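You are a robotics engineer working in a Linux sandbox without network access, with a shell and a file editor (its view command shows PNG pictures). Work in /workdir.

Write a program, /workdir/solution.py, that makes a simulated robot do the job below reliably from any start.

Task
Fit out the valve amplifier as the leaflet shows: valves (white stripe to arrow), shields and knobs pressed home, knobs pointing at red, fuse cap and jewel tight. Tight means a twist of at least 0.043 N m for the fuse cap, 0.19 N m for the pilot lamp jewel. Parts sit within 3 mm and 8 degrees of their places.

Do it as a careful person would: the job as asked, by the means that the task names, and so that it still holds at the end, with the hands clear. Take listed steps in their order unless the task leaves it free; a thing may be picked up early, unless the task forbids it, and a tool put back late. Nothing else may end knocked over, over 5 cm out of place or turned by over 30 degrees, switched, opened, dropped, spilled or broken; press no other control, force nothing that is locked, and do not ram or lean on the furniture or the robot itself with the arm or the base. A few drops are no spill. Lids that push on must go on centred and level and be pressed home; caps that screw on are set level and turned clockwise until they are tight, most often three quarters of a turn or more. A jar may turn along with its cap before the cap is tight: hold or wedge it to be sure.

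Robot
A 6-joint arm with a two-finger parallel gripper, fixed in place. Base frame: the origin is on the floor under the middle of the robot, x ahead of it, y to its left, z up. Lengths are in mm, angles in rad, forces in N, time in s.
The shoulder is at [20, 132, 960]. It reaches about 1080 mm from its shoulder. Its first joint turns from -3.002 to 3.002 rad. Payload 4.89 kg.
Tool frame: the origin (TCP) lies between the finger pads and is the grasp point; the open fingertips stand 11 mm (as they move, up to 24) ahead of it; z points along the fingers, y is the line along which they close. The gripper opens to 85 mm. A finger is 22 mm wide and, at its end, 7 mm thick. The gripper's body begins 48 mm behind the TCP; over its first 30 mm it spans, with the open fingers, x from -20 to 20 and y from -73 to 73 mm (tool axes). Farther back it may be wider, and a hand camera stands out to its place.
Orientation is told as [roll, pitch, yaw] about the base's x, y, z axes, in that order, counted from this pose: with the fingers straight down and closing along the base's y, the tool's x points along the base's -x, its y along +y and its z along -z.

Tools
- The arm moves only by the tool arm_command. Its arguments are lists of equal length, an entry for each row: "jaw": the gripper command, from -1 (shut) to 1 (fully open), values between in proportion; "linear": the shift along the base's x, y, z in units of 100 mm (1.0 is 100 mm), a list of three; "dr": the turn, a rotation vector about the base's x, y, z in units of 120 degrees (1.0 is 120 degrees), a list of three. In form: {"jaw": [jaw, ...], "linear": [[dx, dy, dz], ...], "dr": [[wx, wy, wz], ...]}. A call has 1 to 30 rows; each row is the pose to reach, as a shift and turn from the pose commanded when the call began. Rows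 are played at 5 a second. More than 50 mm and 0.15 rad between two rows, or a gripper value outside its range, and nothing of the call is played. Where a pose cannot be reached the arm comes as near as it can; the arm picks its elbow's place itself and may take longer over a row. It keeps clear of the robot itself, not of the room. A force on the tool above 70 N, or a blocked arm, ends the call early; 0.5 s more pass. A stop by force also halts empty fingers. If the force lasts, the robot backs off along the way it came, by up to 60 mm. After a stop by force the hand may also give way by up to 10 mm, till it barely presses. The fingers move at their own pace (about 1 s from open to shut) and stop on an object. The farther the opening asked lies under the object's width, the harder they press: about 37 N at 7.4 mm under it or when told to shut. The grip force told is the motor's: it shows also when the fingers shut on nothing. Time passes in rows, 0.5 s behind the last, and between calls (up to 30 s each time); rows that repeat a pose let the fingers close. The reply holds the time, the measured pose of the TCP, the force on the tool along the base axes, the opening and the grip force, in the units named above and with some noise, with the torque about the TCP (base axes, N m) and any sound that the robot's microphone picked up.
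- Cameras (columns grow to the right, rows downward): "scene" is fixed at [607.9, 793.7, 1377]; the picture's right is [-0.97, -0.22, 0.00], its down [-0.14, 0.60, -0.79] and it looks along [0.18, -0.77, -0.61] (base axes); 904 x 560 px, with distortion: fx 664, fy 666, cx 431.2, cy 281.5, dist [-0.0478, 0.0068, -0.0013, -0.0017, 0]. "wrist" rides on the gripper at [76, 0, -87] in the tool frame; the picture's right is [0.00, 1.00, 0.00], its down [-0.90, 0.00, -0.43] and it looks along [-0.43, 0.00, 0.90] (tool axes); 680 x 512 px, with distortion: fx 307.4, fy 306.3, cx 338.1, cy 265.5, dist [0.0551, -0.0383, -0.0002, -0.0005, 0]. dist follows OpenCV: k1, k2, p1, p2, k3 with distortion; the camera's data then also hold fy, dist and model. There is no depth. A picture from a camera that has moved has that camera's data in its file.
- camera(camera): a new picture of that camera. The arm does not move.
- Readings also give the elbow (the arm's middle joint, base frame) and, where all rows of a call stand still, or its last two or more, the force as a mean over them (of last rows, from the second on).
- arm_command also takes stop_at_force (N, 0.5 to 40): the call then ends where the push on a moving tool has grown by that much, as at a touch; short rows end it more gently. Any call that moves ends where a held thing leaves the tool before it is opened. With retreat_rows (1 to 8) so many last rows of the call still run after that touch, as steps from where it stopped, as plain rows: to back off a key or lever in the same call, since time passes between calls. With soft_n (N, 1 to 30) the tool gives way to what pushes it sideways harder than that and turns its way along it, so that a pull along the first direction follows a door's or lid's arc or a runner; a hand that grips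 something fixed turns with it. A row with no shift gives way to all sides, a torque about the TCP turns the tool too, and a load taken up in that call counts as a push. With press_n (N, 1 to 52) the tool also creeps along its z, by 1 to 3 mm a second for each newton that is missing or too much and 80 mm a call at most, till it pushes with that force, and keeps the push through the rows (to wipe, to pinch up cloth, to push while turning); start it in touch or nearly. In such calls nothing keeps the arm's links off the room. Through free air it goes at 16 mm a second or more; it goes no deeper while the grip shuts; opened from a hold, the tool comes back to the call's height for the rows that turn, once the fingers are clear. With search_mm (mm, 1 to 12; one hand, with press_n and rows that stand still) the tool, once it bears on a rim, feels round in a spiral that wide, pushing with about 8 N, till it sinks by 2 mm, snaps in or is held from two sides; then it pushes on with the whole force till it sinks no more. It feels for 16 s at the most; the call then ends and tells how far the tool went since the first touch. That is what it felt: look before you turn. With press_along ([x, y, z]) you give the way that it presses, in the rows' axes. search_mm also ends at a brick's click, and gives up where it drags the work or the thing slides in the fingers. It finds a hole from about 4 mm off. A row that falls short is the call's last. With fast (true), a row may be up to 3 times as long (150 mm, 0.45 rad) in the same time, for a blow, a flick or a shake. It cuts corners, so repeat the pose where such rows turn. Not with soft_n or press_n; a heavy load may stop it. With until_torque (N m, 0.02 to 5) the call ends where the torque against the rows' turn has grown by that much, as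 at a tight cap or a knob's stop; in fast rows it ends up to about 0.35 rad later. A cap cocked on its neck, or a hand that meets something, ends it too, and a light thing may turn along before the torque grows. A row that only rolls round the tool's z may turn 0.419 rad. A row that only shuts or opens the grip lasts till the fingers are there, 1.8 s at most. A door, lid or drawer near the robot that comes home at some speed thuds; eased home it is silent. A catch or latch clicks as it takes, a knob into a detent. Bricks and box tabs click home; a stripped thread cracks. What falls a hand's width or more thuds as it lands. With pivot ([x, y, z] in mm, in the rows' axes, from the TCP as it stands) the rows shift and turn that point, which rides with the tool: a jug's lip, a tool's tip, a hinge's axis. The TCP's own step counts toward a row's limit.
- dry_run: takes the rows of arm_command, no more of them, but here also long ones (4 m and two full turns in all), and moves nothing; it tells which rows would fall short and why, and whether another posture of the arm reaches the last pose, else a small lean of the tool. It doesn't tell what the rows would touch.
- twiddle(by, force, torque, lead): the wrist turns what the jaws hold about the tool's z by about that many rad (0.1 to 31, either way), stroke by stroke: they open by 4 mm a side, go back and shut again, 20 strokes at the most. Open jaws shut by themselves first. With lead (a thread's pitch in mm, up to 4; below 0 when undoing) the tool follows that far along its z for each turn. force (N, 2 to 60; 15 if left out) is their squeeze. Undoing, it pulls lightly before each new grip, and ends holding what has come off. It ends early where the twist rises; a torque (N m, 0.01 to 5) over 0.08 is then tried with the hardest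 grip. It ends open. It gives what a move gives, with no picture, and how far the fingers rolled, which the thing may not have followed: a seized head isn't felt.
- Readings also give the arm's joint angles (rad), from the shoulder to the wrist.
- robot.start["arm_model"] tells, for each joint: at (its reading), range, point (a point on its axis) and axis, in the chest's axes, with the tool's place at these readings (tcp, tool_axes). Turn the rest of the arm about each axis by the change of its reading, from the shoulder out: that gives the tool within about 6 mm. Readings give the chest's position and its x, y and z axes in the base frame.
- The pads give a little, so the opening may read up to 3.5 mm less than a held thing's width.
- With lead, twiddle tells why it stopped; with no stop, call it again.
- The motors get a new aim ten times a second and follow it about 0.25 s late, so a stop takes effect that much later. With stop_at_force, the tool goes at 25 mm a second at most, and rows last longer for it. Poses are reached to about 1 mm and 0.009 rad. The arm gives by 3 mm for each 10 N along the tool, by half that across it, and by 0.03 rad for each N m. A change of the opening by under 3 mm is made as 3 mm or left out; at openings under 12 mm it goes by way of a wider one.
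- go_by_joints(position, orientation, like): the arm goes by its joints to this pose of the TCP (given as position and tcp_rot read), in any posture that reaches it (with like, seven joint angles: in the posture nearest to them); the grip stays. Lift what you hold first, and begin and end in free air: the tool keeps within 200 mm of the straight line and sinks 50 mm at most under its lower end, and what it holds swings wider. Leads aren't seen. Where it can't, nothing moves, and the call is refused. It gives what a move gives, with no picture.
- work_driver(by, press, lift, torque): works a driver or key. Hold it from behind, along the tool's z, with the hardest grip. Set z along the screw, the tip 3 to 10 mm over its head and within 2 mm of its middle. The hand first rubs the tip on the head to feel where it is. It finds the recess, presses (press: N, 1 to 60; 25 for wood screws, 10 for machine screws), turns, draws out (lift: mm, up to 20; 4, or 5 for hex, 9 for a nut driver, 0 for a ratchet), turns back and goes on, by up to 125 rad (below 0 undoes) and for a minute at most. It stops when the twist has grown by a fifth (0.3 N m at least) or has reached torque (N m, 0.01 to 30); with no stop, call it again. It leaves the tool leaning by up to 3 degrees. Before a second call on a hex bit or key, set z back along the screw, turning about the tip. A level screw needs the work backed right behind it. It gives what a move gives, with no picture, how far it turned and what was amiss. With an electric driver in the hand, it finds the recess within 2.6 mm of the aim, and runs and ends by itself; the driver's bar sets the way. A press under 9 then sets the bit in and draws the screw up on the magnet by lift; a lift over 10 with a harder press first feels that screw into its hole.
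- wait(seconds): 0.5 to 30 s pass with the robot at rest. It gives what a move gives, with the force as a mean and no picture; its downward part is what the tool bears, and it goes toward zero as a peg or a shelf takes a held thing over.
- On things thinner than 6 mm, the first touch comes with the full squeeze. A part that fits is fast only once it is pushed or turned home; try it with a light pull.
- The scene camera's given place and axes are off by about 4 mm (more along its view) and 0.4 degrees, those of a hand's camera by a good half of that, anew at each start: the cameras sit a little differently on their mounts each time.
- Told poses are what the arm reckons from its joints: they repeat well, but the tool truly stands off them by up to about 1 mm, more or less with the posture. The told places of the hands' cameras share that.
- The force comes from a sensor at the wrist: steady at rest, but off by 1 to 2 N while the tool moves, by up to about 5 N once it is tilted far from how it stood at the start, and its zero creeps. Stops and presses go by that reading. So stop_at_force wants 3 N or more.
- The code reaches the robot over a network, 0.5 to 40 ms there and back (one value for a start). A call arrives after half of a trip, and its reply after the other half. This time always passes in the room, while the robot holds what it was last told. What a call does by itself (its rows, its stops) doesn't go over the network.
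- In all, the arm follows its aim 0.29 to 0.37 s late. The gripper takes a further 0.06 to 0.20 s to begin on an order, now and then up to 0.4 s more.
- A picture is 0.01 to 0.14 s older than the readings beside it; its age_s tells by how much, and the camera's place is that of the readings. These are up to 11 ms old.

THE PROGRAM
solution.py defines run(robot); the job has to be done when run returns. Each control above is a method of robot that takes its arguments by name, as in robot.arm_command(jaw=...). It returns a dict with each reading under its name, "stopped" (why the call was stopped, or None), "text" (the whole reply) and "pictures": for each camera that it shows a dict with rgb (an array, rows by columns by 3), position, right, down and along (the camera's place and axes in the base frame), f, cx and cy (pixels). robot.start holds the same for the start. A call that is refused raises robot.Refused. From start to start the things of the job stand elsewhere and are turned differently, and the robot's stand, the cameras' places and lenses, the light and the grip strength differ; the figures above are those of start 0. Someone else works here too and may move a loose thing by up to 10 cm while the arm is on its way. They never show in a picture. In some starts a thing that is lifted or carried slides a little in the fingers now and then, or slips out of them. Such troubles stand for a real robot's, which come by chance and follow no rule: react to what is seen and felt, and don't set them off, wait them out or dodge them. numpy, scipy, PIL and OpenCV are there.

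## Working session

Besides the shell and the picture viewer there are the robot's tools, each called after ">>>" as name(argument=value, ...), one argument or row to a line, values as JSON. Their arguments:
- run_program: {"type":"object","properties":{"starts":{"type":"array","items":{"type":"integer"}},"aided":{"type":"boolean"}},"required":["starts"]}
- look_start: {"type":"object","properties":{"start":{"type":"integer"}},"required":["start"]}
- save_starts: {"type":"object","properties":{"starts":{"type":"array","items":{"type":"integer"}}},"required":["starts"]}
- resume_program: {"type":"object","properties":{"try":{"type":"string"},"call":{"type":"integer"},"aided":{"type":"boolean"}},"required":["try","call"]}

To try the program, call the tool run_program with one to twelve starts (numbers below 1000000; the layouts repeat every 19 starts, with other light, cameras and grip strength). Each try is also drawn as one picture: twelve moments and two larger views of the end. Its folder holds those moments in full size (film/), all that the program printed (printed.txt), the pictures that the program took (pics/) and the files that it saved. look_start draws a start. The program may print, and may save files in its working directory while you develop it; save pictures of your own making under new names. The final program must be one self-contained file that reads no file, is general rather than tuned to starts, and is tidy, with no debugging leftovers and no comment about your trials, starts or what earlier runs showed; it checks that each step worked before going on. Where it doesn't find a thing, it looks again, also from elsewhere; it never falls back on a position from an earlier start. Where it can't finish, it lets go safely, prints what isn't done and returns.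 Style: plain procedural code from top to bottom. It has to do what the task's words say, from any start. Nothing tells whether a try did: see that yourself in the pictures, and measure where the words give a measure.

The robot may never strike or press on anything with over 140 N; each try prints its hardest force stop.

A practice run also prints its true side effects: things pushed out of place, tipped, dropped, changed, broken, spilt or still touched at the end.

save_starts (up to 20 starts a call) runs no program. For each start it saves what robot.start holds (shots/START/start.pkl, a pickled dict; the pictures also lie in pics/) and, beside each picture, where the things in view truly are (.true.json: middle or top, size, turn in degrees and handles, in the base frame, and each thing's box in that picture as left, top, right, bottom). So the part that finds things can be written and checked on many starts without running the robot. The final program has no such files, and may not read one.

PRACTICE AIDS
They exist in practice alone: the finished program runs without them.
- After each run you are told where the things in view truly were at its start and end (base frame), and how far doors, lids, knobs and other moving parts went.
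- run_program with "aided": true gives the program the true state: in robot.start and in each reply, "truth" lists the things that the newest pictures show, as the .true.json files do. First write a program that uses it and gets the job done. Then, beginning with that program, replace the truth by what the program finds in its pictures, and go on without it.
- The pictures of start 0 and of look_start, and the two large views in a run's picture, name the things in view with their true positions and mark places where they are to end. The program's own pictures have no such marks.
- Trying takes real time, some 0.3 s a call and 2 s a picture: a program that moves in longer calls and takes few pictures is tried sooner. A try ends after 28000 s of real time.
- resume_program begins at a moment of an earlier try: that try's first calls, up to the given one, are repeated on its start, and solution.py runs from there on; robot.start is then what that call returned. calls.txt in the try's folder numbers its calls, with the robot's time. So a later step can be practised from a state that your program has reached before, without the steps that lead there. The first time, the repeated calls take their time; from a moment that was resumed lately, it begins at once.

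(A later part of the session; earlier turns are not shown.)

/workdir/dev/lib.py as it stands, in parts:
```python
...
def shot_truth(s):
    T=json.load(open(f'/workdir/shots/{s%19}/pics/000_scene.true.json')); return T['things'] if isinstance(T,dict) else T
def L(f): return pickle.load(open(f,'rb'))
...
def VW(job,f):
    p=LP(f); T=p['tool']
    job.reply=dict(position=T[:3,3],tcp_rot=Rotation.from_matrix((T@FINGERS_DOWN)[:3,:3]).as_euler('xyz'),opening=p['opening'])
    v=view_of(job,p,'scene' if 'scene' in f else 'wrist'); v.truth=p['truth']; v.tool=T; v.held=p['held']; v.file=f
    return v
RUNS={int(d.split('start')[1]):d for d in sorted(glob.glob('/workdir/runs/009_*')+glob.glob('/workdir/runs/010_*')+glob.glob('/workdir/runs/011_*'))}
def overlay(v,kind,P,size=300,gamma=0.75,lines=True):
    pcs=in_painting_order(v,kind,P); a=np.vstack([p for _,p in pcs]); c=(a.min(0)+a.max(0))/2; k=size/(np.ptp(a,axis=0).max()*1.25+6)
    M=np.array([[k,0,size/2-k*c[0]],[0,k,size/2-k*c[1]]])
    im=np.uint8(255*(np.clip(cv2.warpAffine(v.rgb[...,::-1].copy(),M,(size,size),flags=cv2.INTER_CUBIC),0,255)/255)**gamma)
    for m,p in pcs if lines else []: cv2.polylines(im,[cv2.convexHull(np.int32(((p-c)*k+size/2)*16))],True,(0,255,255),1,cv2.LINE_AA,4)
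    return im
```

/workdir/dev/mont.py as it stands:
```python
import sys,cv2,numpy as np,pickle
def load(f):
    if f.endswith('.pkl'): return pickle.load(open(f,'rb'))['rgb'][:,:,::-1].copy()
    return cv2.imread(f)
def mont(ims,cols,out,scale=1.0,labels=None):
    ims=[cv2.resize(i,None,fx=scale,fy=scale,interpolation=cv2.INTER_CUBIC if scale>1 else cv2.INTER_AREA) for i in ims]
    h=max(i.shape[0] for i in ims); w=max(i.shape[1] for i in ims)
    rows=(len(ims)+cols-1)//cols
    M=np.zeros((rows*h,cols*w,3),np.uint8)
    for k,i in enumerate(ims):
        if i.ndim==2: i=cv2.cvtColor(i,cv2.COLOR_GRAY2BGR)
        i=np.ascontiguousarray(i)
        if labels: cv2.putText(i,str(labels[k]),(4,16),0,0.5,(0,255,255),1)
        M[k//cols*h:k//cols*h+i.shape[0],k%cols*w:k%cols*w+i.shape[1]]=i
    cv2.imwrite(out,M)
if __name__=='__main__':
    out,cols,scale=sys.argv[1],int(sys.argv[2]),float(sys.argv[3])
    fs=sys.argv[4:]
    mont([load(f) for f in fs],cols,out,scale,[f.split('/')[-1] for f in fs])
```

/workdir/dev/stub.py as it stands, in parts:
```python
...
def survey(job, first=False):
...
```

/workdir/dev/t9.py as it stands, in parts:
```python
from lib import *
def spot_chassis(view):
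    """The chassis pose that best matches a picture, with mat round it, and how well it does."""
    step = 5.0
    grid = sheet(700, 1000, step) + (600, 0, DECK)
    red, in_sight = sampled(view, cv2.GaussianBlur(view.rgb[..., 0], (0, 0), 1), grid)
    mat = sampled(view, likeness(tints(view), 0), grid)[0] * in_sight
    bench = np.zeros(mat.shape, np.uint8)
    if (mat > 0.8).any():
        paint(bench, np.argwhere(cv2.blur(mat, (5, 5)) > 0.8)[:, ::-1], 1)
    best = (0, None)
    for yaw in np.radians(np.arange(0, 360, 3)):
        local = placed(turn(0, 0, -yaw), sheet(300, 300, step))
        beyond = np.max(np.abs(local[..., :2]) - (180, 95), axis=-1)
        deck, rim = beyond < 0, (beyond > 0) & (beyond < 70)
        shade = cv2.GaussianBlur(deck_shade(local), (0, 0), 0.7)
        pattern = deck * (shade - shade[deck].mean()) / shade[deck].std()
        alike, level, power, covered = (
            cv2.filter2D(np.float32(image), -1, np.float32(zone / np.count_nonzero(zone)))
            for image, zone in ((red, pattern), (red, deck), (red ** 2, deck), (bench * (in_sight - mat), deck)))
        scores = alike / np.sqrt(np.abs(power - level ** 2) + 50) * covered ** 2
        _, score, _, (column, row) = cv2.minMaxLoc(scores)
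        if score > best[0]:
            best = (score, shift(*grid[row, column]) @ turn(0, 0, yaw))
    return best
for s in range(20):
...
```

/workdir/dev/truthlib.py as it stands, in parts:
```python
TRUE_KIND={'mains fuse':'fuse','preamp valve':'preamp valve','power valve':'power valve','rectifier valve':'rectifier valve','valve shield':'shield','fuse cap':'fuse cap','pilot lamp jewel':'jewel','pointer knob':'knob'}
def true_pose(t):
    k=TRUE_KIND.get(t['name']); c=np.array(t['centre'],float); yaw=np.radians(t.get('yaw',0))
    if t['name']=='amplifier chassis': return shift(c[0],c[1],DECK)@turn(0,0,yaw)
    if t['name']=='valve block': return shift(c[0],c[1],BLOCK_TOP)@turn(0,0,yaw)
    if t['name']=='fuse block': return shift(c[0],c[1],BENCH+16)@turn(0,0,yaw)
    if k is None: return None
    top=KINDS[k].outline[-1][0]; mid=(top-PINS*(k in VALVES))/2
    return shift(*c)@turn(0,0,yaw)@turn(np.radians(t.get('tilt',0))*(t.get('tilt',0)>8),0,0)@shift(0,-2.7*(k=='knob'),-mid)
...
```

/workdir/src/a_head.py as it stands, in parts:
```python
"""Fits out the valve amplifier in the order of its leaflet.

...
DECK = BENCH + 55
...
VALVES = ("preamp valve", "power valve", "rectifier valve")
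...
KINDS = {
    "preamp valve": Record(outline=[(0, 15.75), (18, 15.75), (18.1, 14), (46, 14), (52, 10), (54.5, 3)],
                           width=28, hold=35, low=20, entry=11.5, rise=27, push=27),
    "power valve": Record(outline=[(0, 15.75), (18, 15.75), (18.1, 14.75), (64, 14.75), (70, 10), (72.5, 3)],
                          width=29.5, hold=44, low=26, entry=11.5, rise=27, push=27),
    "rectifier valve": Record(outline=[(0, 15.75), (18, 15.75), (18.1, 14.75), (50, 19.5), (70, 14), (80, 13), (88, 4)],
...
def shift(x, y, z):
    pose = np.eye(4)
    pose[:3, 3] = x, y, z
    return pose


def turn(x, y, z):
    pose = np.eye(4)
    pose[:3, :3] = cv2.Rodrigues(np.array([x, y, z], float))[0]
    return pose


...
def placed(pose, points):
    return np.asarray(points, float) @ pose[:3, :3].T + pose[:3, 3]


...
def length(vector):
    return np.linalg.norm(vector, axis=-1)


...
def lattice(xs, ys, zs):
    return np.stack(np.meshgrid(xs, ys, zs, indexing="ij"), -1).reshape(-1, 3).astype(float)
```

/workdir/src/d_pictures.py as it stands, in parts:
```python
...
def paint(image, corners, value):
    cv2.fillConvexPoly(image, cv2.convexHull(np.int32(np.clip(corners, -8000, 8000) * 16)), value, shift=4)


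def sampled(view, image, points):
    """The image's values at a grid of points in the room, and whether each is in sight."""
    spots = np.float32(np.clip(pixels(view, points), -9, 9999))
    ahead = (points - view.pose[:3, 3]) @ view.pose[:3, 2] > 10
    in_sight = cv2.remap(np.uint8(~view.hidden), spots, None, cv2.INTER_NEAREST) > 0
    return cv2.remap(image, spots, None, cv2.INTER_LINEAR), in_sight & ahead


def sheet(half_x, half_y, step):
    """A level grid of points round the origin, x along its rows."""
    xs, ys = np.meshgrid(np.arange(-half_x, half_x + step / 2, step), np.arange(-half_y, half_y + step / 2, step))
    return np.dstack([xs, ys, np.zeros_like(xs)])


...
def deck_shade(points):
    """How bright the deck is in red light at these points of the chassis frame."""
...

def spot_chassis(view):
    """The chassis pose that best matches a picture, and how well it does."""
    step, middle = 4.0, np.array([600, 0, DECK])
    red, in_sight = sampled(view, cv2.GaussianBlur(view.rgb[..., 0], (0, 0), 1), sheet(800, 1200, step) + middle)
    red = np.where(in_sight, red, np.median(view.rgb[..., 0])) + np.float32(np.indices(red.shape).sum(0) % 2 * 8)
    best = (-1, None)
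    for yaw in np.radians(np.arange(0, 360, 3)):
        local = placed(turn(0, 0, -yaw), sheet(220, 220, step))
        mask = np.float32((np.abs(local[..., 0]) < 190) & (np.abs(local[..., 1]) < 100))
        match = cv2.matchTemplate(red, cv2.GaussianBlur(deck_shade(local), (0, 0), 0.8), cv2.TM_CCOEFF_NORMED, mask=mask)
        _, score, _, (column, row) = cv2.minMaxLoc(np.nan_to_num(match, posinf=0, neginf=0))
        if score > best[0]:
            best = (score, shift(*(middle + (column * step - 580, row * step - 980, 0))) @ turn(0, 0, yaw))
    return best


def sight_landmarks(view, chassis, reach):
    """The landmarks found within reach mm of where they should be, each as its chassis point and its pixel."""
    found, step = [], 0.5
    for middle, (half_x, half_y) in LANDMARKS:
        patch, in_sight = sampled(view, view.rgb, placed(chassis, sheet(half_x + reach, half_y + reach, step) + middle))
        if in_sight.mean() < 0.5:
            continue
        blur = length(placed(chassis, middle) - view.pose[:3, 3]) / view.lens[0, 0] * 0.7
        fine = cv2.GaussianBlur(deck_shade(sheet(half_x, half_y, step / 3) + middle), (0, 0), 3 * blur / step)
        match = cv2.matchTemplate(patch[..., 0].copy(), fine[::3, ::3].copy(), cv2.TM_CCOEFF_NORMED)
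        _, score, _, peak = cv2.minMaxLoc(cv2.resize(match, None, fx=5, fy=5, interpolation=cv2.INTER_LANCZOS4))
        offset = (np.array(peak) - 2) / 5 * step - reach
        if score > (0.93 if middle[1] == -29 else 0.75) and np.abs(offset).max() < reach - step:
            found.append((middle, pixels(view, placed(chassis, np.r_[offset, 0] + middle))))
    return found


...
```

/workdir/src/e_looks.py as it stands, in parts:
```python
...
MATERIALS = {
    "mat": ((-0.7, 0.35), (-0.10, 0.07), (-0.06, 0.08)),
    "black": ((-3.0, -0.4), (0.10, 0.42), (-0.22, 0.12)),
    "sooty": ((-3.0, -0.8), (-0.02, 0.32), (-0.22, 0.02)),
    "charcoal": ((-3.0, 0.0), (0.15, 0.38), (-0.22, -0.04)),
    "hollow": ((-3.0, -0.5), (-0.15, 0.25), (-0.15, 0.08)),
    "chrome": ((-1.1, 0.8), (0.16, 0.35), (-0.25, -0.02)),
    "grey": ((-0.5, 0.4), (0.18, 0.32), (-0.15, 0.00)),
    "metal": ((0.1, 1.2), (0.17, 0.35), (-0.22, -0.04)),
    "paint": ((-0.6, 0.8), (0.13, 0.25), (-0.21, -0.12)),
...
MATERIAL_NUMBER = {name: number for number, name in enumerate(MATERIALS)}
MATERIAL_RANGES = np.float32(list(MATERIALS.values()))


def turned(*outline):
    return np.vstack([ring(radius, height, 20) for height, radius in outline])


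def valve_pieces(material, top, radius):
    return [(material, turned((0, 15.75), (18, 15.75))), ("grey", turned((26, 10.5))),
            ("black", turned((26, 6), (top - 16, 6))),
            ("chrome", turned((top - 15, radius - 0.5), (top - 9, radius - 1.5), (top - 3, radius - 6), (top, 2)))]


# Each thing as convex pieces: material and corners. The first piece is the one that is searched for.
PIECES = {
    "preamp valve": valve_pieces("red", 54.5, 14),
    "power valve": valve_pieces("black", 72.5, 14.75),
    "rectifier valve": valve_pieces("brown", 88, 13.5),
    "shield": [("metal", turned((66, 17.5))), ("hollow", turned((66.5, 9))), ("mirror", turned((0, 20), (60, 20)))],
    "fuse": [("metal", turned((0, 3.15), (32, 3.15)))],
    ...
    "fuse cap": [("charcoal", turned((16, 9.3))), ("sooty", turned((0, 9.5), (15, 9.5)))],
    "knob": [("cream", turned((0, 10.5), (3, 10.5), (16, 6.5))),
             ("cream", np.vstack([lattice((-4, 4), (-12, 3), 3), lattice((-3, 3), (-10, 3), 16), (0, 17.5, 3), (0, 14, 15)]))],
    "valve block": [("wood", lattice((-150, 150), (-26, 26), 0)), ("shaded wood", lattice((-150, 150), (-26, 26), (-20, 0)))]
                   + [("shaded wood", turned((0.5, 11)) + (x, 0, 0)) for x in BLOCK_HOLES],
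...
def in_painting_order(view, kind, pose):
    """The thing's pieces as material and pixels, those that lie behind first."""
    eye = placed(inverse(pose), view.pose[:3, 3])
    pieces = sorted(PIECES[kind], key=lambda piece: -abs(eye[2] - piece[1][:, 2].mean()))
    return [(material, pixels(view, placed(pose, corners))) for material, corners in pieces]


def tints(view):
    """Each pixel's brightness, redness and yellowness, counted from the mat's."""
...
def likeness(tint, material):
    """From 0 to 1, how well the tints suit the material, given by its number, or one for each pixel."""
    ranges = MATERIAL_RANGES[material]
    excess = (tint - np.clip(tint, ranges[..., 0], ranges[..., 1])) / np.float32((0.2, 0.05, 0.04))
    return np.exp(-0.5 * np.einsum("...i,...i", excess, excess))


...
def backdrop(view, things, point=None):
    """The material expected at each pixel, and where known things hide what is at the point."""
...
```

```bash
cd /workdir/dev && export OMP_NUM_THREADS=1 && python - <<'E'
src=open('t9.py').read()
src=src.replace('''    best = (0, None)
''','''    bench = ndimage.distance_transform_edt(1 - bench) * step < DIL
    best = (0, None); ALL[:]=[0*mat]
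''').replace("        _, score,","        ALL[0]=np.maximum(ALL[0],scores); _, score,").replace("    return best","    print('second %.2f'%ALL[0][length(grid-best[1][:3,3])>50].max(),end=' '); return best").replace('from lib import *','from lib import *\nALL=[];DIL=float(sys.argv[1])')
open('t9b.py','w').write(src)
E
python t9b.py 1 | cut -c1-130 > /tmp/a & python t9b.py 45 | cut -c1-130 > /tmp/b; wait; paste <(cut -c1-22 /tmp/a) /tmp/b
```

```text
second 0.41 0 0.68 [3.	second 0.41 0 0.68 [3. 1.] 0.0 2.8 | second 0.19 0.27 [3. 1.] 0.0 | second 0.32 0.6 [-2.  6.] 0.0 | 
second 0.41 1 0.81 [6.	second 0.43 1 0.84 [6. 1.] -1.0 2.7 | second 0.36 0.56 [6. 1.] -1.0 | second 0.33 0.56 [1. 5.] -1.0 | 
second 0.47 2 0.77 [-4	second 0.48 2 0.78 [-4.  8.] 1.0 2.6 | second 0.30 0.5 [-4.  8.] 1.0 | second 0.34 0.56 [-0. -2.] 1.0 | 
second 0.47 3 0.77 [ 6	second 0.47 3 0.77 [ 6. -4.] -0.0 2.6 | second 0.31 0.49 [ 6. -4.] -0.0 | second 0.30 0.57 [-1. -4.] -0.0 | 
second 0.44 4 0.8 [2. 	second 0.44 4 0.8 [2. 4.] -0.0 2.3 | 
second 0.38 5 0.75 [2.	second 0.38 5 0.75 [2. 3.] 0.0 2.3 | 
second 0.43 6 0.71 [ 7	second 0.46 6 0.77 [ 7. -7.] 1.0 2.4 | second 0.33 0.52 [ 7. -7.] 1.0 | second 0.34 0.55 [ 2. -2.] 1.0 | 
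second 0.38 7 0.71 [ 1	second 0.38 7 0.71 [ 1. -2.] 1.0 2.4 | 
second 0.44 8 0.74 [19	second 0.50 8 0.79 [19.  6.] -0.0 2.4 | second 0.29 0.48 [15.  9.] -0.0 | second 0.33 0.59 [ 2. -0.] -0.0 | 
second 0.24 9 0.4 [11.	second 0.27 9 0.46 [ 12. -11.] 0.0 2.4 | 
second 0.39 10 0.6 [ -	second 0.45 10 0.69 [ -3. -10.] 0.0 2.4 | second 0.33 0.44 [ -3. -20.] 3.0 | second 0.33 0.59 [ 2. -5.] 0.0 | 
second 0.25 11 0.44 [ 	second 0.40 11 0.65 [ 9. -9.] 0.0 2.3 | second 0.44 0.5 [381. 256.] 111.0 | second 0.21 0.38 [-6.  1.] 0.0 | 
second 0.32 12 0.66 [-	second 0.36 12 0.66 [-1.  9.] 0.0 2.3 | second 0.31 0.45 [-1.  9.] 0.0 | second 0.32 0.56 [-1. -1.] 0.0 | 
second 0.44 13 0.83 [1	second 0.44 13 0.83 [15.  8.] -1.0 2.3 | 
second 0.39 14 0.67 [1	second 0.44 14 0.71 [10.  7.] -1.0 2.3 | second 0.28 0.4 [10.  7.] -1.0 | second 0.34 0.59 [-1.  3.] -1.0 | 
second 0.53 15 0.77 [7	second 0.54 15 0.79 [7. 1.] -0.0 2.3 | 
second 0.51 16 0.77 [ 	second 0.51 16 0.77 [ 8. -8.] -1.0 2.4 | 
second 0.33 17 0.58 [-	second 0.43 17 0.7 [-5. -9.] 1.0 2.5 | 
second 0.49 18 0.78 [7	second 0.49 18 0.79 [7. 7.] -0.0 2.5 | 
second 0.25 19 0.47 [3	second 0.27 19 0.47 [3. 1.] 0.0 2.5 | 
```

```bash
cd /workdir/dev && export OMP_NUM_THREADS=1 && python - <<'E'
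src=open('../src/d_pictures.py').read()
new='''def spot_chassis(view):
    """The pose on the mat at which the chassis best matches a picture, or None."""
    step = 5.0
    grid = sheet(700, 1000, step) + (600, 0, DECK)
    red, in_sight = sampled(view, cv2.GaussianBlur(view.rgb[..., 0], (0, 0), 1), grid)
    mat = sampled(view, likeness(tints(view), MAT), grid)[0] * in_sight
    bare, bench, best = np.argwhere(cv2.blur(mat, (5, 5)) > 0.8), np.zeros(mat.shape, np.uint8), (0.2, None)
    if not len(bare):
        return None
    paint(bench, bare[:, ::-1], 1)
    for yaw in np.radians(np.arange(0, 360, 3)):
        local = placed(turn(0, 0, -yaw), sheet(210, 210, step))
        deck = (np.abs(local[..., :2]) < (180, 95)).all(-1)
        shade = cv2.GaussianBlur(deck_shade(local), (0, 0), 0.7)
        pattern = deck * (shade - shade[deck].mean()) / shade[deck].std()
        alike, level, power, covered = (
            cv2.filter2D(np.float32(image), -1, np.float32(weights / deck.sum()))
            for image, weights in ((red, pattern), (red, deck), (red ** 2, deck), (bench * (in_sight - mat), deck)))
        _, score, _, (column, row) = cv2.minMaxLoc(alike / np.sqrt(np.abs(power - level ** 2) + 50) * covered ** 2)
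        if score > best[0]:
            best = (score, shift(*grid[row, column]) @ turn(0, 0, yaw))
    return best[1]


'''
a=src.index('def spot_chassis'); b=src.index('def sight_landmarks')
open('../src/d_pictures.py','w').write(src[:a]+new+src[b:])
s=open('../src/e_looks.py').read()
s=s.replace('MATERIAL_RANGES = np.float32(list(MATERIALS.values()))\n','MATERIAL_RANGES = np.float32(list(MATERIALS.values()))\nMAT, MIRROR = MATERIAL_NUMBER["mat"], MATERIAL_NUMBER["mirror"]\n')
open('../src/e_looks.py','w').write(s)
E
cat > t7.py <<'E'
from lib import *
ims=[];lab=[]
for s in (1,3,10,11,12):
    job=Record(fitted=[],blocks=[],loose=[]); job.chassis,job.mount=L(RUNS[s]+'/cal.pkl')
    V=[VW(job,f) for f in sorted(glob.glob(RUNS[s]+'/s*survey.pkl'))][:6]; T=shot_truth(s); off=job.chassis[:3,3]-true_pose(T[0])[:3,3]
    for t in T:
        if t['name'] in VALVES and (t['tilt']>8 or (s==1 and t['name']!='preamp valve')):
            P=shift(*off)@true_pose(t); print(s,t['name'],t['centre'],t['yaw'],t['tilt'],t.get('size'))
            ok=[v for v in V if sampled(v,v.rgb,P[None,None,:3,3])[1].all()]
            ok.sort(key=lambda v:(P[:3,3]-v.pose[:3,3])@v.pose[:3,2]); ok=(ok*3)[:3]
            ims+=[overlay(v,t['name'],P,size=220,lines=False) for v in ok]; lab+=[s]*3
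mont(ims,9,'../v/a.png',labels=lab)
E
python t7.py
```

```text
1 power valve [817.0, 496.0, 755.0] 130.0 91 [32.0, 32.0, 86.0]
1 power valve [790.0, 202.0, 790.0] -48.0 0 [32.0, 32.0, 86.0]
1 rectifier valve [788.0, 262.0, 797.0] -113.0 0 [39.0, 39.0, 102.0]
3 preamp valve [772.0, -175.0, 773.0] -76.0 29 [32.0, 32.0, 68.0]
3 power valve [821.0, -70.0, 755.0] -38.0 91 [32.0, 32.0, 86.0]
10 power valve [752.0, 459.0, 755.0] 54.0 91 [32.0, 32.0, 86.0]
10 rectifier valve [847.0, 269.0, 758.0] 59.0 86 [39.0, 39.0, 102.0]
11 preamp valve [739.0, 71.0, 755.0] 178.0 93 [32.0, 32.0, 68.0]
11 power valve [620.0, 386.0, 755.0] 88.0 91 [32.0, 32.0, 86.0]
12 preamp valve [663.0, 203.0, 765.0] -99.0 55 [32.0, 32.0, 68.0]
12 power valve [619.0, 554.0, 755.0] 171.0 91 [32.0, 32.0, 86.0]
12 rectifier valve [671.0, 343.0, 782.0] -26.0 37 [39.0, 39.0, 102.0]
```

View /workdir/v/a.png

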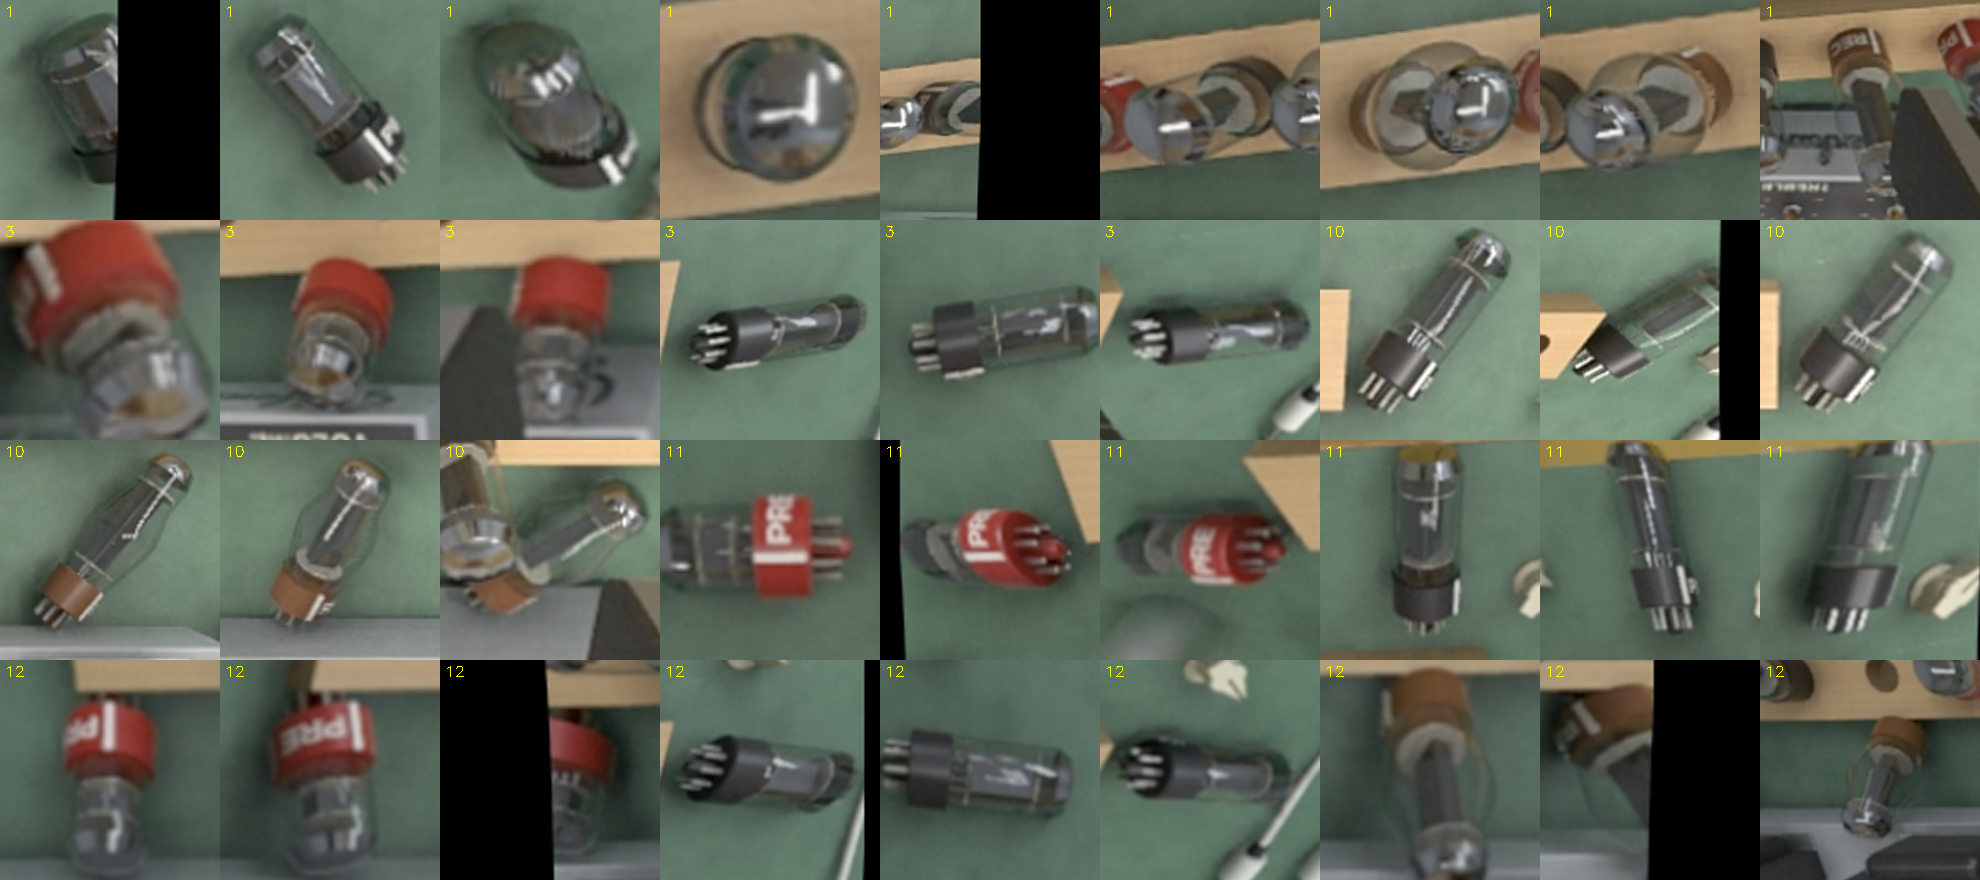

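```bash
cd /workdir/dev && export OMP_NUM_THREADS=1 && cat > t7.py <<'E'
from lib import *
ims=[];lab=[]
for s in (0,2,3,12):
    job=Record(); job.chassis,job.mount=L(RUNS[s]+'/cal.pkl'); off=job.chassis[:3,3]-true_pose(shot_truth(s)[0])[:3,3]
    fs=sorted(glob.glob(RUNS[s]+'/s*close.pkl')+glob.glob(RUNS[s]+'/s*held.pkl'))
    for f in fs:
        v=VW(job,f); t=min((t for t in v.truth if t['name'] in TRUE_KIND),key=lambda t:length((t['centre']-v.tool[:3,3])[:2]))
        if t['name'] in VALVES or (t['name']=='pointer knob' and s in (0,3)):
            ims.append(overlay(v,TRUE_KIND[t['name']],shift(*off)@true_pose(t),size=200,lines=t['name']=='pointer knob' and 'close' in f)); lab.append(f'{s} '+f[-8:-4])
mont(ims,10,'../v/a.png',labels=lab)
E
python t7.py
```

```text
(no output)
```

View /workdir/v/a.png

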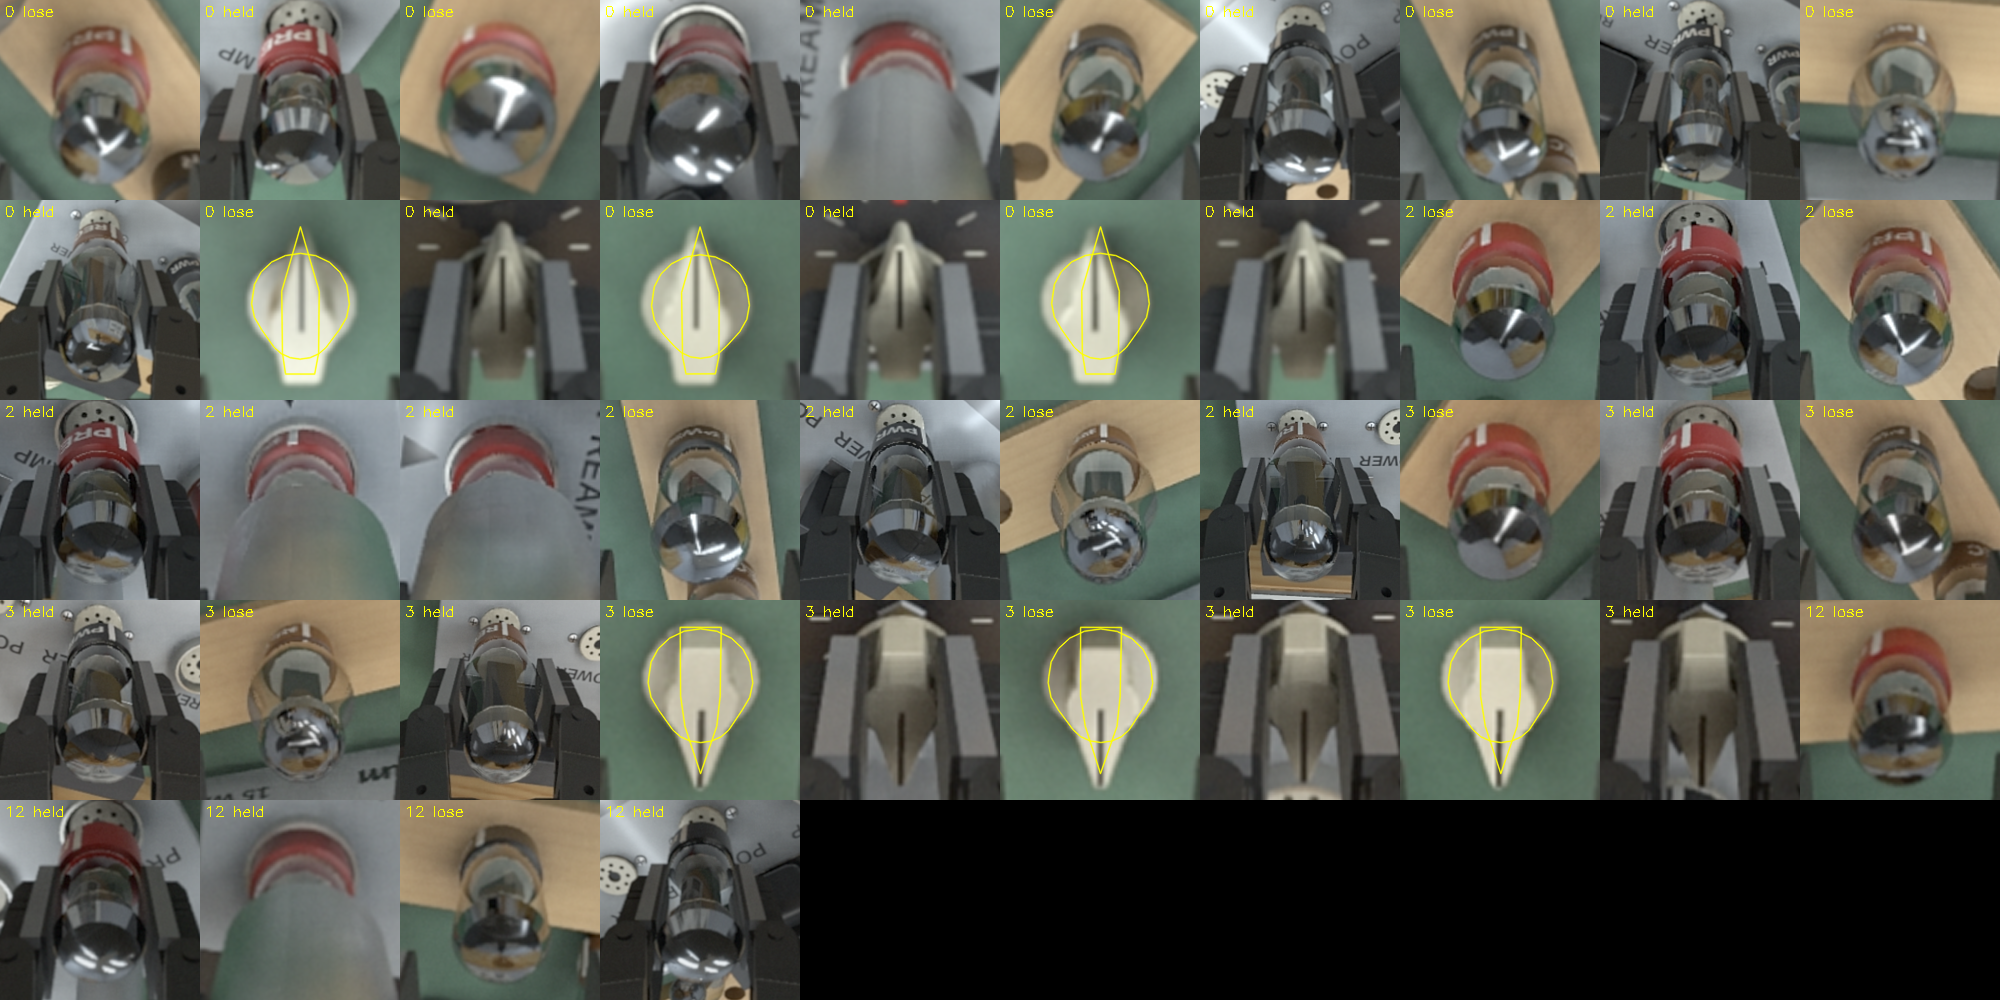

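```bash
cd /workdir/dev && export OMP_NUM_THREADS=1 && python - <<'E'
s=open('../src/e_looks.py').read()
a=s.index('def valve_pieces'); b=s.index('# Each thing as convex')
s=s[:a]+'''def valve_pieces(material, top, radius):
    return [(material, turned((0, 15.75), (18, 15.75))), ("steel", turned((-10, 8.5), (0, 9))),
            ("steel", turned((26, 10.5))), ("steel", turned((19, 7.5), (top - 14, 7.5))),
            ("steel", turned((top - 14, radius - 0.5), (top - 7.5, radius - 1), (top - 2.5, radius - 5), (top, 2)))]


'''+s[b:]
a=s.index('    "knob": [("cream"'); b=s.index('    "valve block": [')
s=s[:a]+'''    "knob": [("cream", turned((0, 11.2), (3, 11.2))), ("cream", turned((3, 7.5), (16, 7))),
             ("cream", np.vstack([lattice((-4.2, 4.2), (-12, 7), (3, 15.5)), lattice((-0.6, 0.6), 17, (3, 15.5))])),
             ("steel", lattice((-0.7, 0.7), (1, 16), 16))],
'''+s[b:]
s=s.replace('''    "chrome": ((-1.1, 0.8), (0.16, 0.35), (-0.25, -0.02)),
    "grey": ((-0.5, 0.4), (0.18, 0.32), (-0.15, 0.00)),
''','''    "steel": ((-1.2, 0.9), (0.13, 0.33), (-0.25, 0.02)),
''')
open('../src/e_looks.py','w').write(s)
E
cat > t5.py <<'E'
from lib import *
from collections import defaultdict
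D=defaultdict(list)
for s in RUNS:
    job=Record(fitted=[]); job.chassis,job.mount=L(RUNS[s]+'/cal.pkl'); off=shift(*(job.chassis[:3,3]-true_pose(shot_truth(s)[0])[:3,3]))
    for f in sorted(glob.glob(RUNS[s]+'/s*survey.pkl'))[:6]+sorted(glob.glob(RUNS[s]+'/s*close.pkl')):
        v=VW(job,f); th=[(TRUE_KIND.get(t['name'],t['name'].replace('amplifier ','')),off@true_pose(t)) for t in v.truth if true_pose(t) is not None and t.get('tilt',0)<8]
        for i,(k,P) in enumerate(th):
            if k not in KINDS or P[2,3]>790: continue
            if 'close' in f and length((P[:3,3]-v.tool[:3,3])[:2])>25: continue
            hid=backdrop(v,th[:i]+th[i+1:],P[:3,3]+(0,0,12))[1]
            im=np.zeros(hid.shape,np.uint8)
            for m,c in in_painting_order(v,k,P): paint(im,c,MATERIAL_NUMBER[m])
            for m in {m for m,_ in PIECES[k]}-{'mirror'}:
                mk=(cv2.erode(np.uint8(im==MATERIAL_NUMBER[m]),np.ones((3,3)))>0)&~hid
                if mk.sum()>10: D[k,m,f[-9:-4]].append(tints(v)[mk])
for k in sorted(D):
    a=np.vstack(D[k]); print(k,len(D[k]),[np.percentile(a[:,i],(10,50,90)).round(2).tolist() for i in range(3)],'like',np.percentile([likeness(x,MATERIAL_NUMBER[k[1]]).mean() for x in D[k]],(0,10,50)).round(2))
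E
python t5.py
```

```text
('fuse', 'metal', 'close') 9 [[-0.1, 0.18, 0.37], [0.29, 0.36, 0.44], [-0.08, 0.0, 0.13]] like [0.38 0.39 0.47]
('fuse', 'metal', 'urvey') 34 [[0.02, 0.22, 0.44], [0.3, 0.38, 0.45], [-0.08, 0.03, 0.15]] like [0.   0.22 0.46]
('fuse cap', 'charcoal', 'close') 8 [[-1.02, -0.88, -0.59], [0.13, 0.26, 0.3], [-0.18, -0.15, -0.06]] like [0.91 0.92 0.93]
('fuse cap', 'charcoal', 'urvey') 35 [[-0.86, -0.57, 0.01], [0.13, 0.24, 0.26], [-0.19, -0.16, -0.08]] like [0.73 0.84 0.96]
('fuse cap', 'sooty', 'close') 8 [[-1.34, -1.14, -0.9], [0.02, 0.08, 0.15], [-0.15, -0.1, -0.04]] like [0.94 0.96 0.99]
('fuse cap', 'sooty', 'urvey') 35 [[-1.44, -1.25, -0.98], [0.02, 0.1, 0.16], [-0.15, -0.08, -0.01]] like [0.93 0.96 0.99]
('jewel', 'red', 'close') 8 [[-1.16, -0.97, -0.49], [1.1, 1.48, 1.68], [-0.14, -0.08, -0.03]] like [0.98 0.99 1.  ]
('jewel', 'red', 'urvey') 37 [[-1.06, -0.79, -0.3], [1.09, 1.44, 1.64], [-0.14, -0.09, -0.04]] like [0.87 0.98 1.  ]
('knob', 'cream', 'close') 29 [[-0.05, 0.48, 0.68], [0.24, 0.26, 0.29], [-0.07, -0.04, 0.01]] like [0.93 0.96 0.99]
('knob', 'cream', 'urvey') 114 [[-0.08, 0.41, 0.75], [0.25, 0.28, 0.29], [-0.06, -0.03, 0.03]] like [0.8  0.98 1.  ]
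('knob', 'steel', 'close') 29 [[-0.16, 0.15, 0.47], [0.24, 0.27, 0.29], [-0.08, -0.05, -0.01]] like [1. 1. 1.]
('power valve', 'black', 'close') 11 [[-0.69, -0.34, -0.03], [0.24, 0.35, 0.42], [-0.09, 0.02, 0.13]] like [0.52 0.57 0.73]
('power valve', 'black', 'urvey') 62 [[-1.08, -0.61, -0.15], [0.26, 0.37, 0.44], [-0.08, 0.01, 0.12]] like [0.36 0.63 0.88]
('power valve', 'steel', 'close') 11 [[-0.92, -0.3, 0.12], [0.17, 0.23, 0.36], [-0.19, -0.1, 0.11]] like [0.7  0.79 0.85]
('power valve', 'steel', 'urvey') 61 [[-0.74, -0.27, 0.13], [0.2, 0.24, 0.34], [-0.21, -0.11, 0.02]] like [0.75 0.88 0.92]
('preamp valve', 'red', 'close') 17 [[-0.81, -0.48, -0.15], [0.47, 0.7, 1.06], [-0.09, 0.02, 0.16]] like [0.32 0.37 0.59]
('preamp valve', 'red', 'urvey') 86 [[-1.02, -0.61, -0.17], [0.52, 0.78, 1.13], [-0.09, 0.01, 0.16]] like [0.38 0.48 0.74]
('preamp valve', 'steel', 'close') 17 [[-0.96, -0.34, 0.02], [0.16, 0.23, 0.37], [-0.2, -0.1, 0.11]] like [0.73 0.76 0.81]
('preamp valve', 'steel', 'urvey') 84 [[-0.57, -0.26, 0.19], [0.2, 0.24, 0.33], [-0.2, -0.12, -0.01]] like [0.51 0.86 0.93]
('rectifier valve', 'brown', 'close') 8 [[-0.48, -0.23, 0.06], [0.28, 0.42, 0.53], [-0.06, 0.07, 0.16]] like [0.15 0.38 0.58]
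('rectifier valve', 'brown', 'urvey') 44 [[-0.81, -0.45, -0.09], [0.33, 0.49, 0.62], [-0.03, 0.13, 0.29]] like [0.3  0.48 0.83]
('rectifier valve', 'steel', 'close') 8 [[-0.67, -0.29, 0.1], [0.18, 0.24, 0.33], [-0.21, -0.11, 0.0]] like [0.91 0.92 0.93]
('rectifier valve', 'steel', 'urvey') 44 [[-0.77, -0.26, 0.12], [0.2, 0.25, 0.32], [-0.2, -0.1, 0.02]] like [0.75 0.9  0.95]
('shield', 'hollow', 'close') 17 [[-0.94, -0.86, -0.38], [-0.11, -0.07, 0.22], [-0.07, 0.03, 0.06]] like [0.87 0.87 0.92]
('shield', 'hollow', 'urvey') 68 [[-1.26, -0.75, -0.11], [-0.07, 0.09, 0.24], [-0.16, -0.07, 0.03]] like [0.51 0.68 0.85]
('shield', 'metal', 'close') 17 [[0.09, 0.19, 0.28], [0.25, 0.31, 0.34], [-0.14, -0.08, -0.03]] like [0.93 0.94 0.97]
('shield', 'metal', 'urvey') 72 [[0.29, 0.53, 0.98], [0.22, 0.24, 0.27], [-0.19, -0.17, -0.13]] like [0.89 0.97 1.  ]
```

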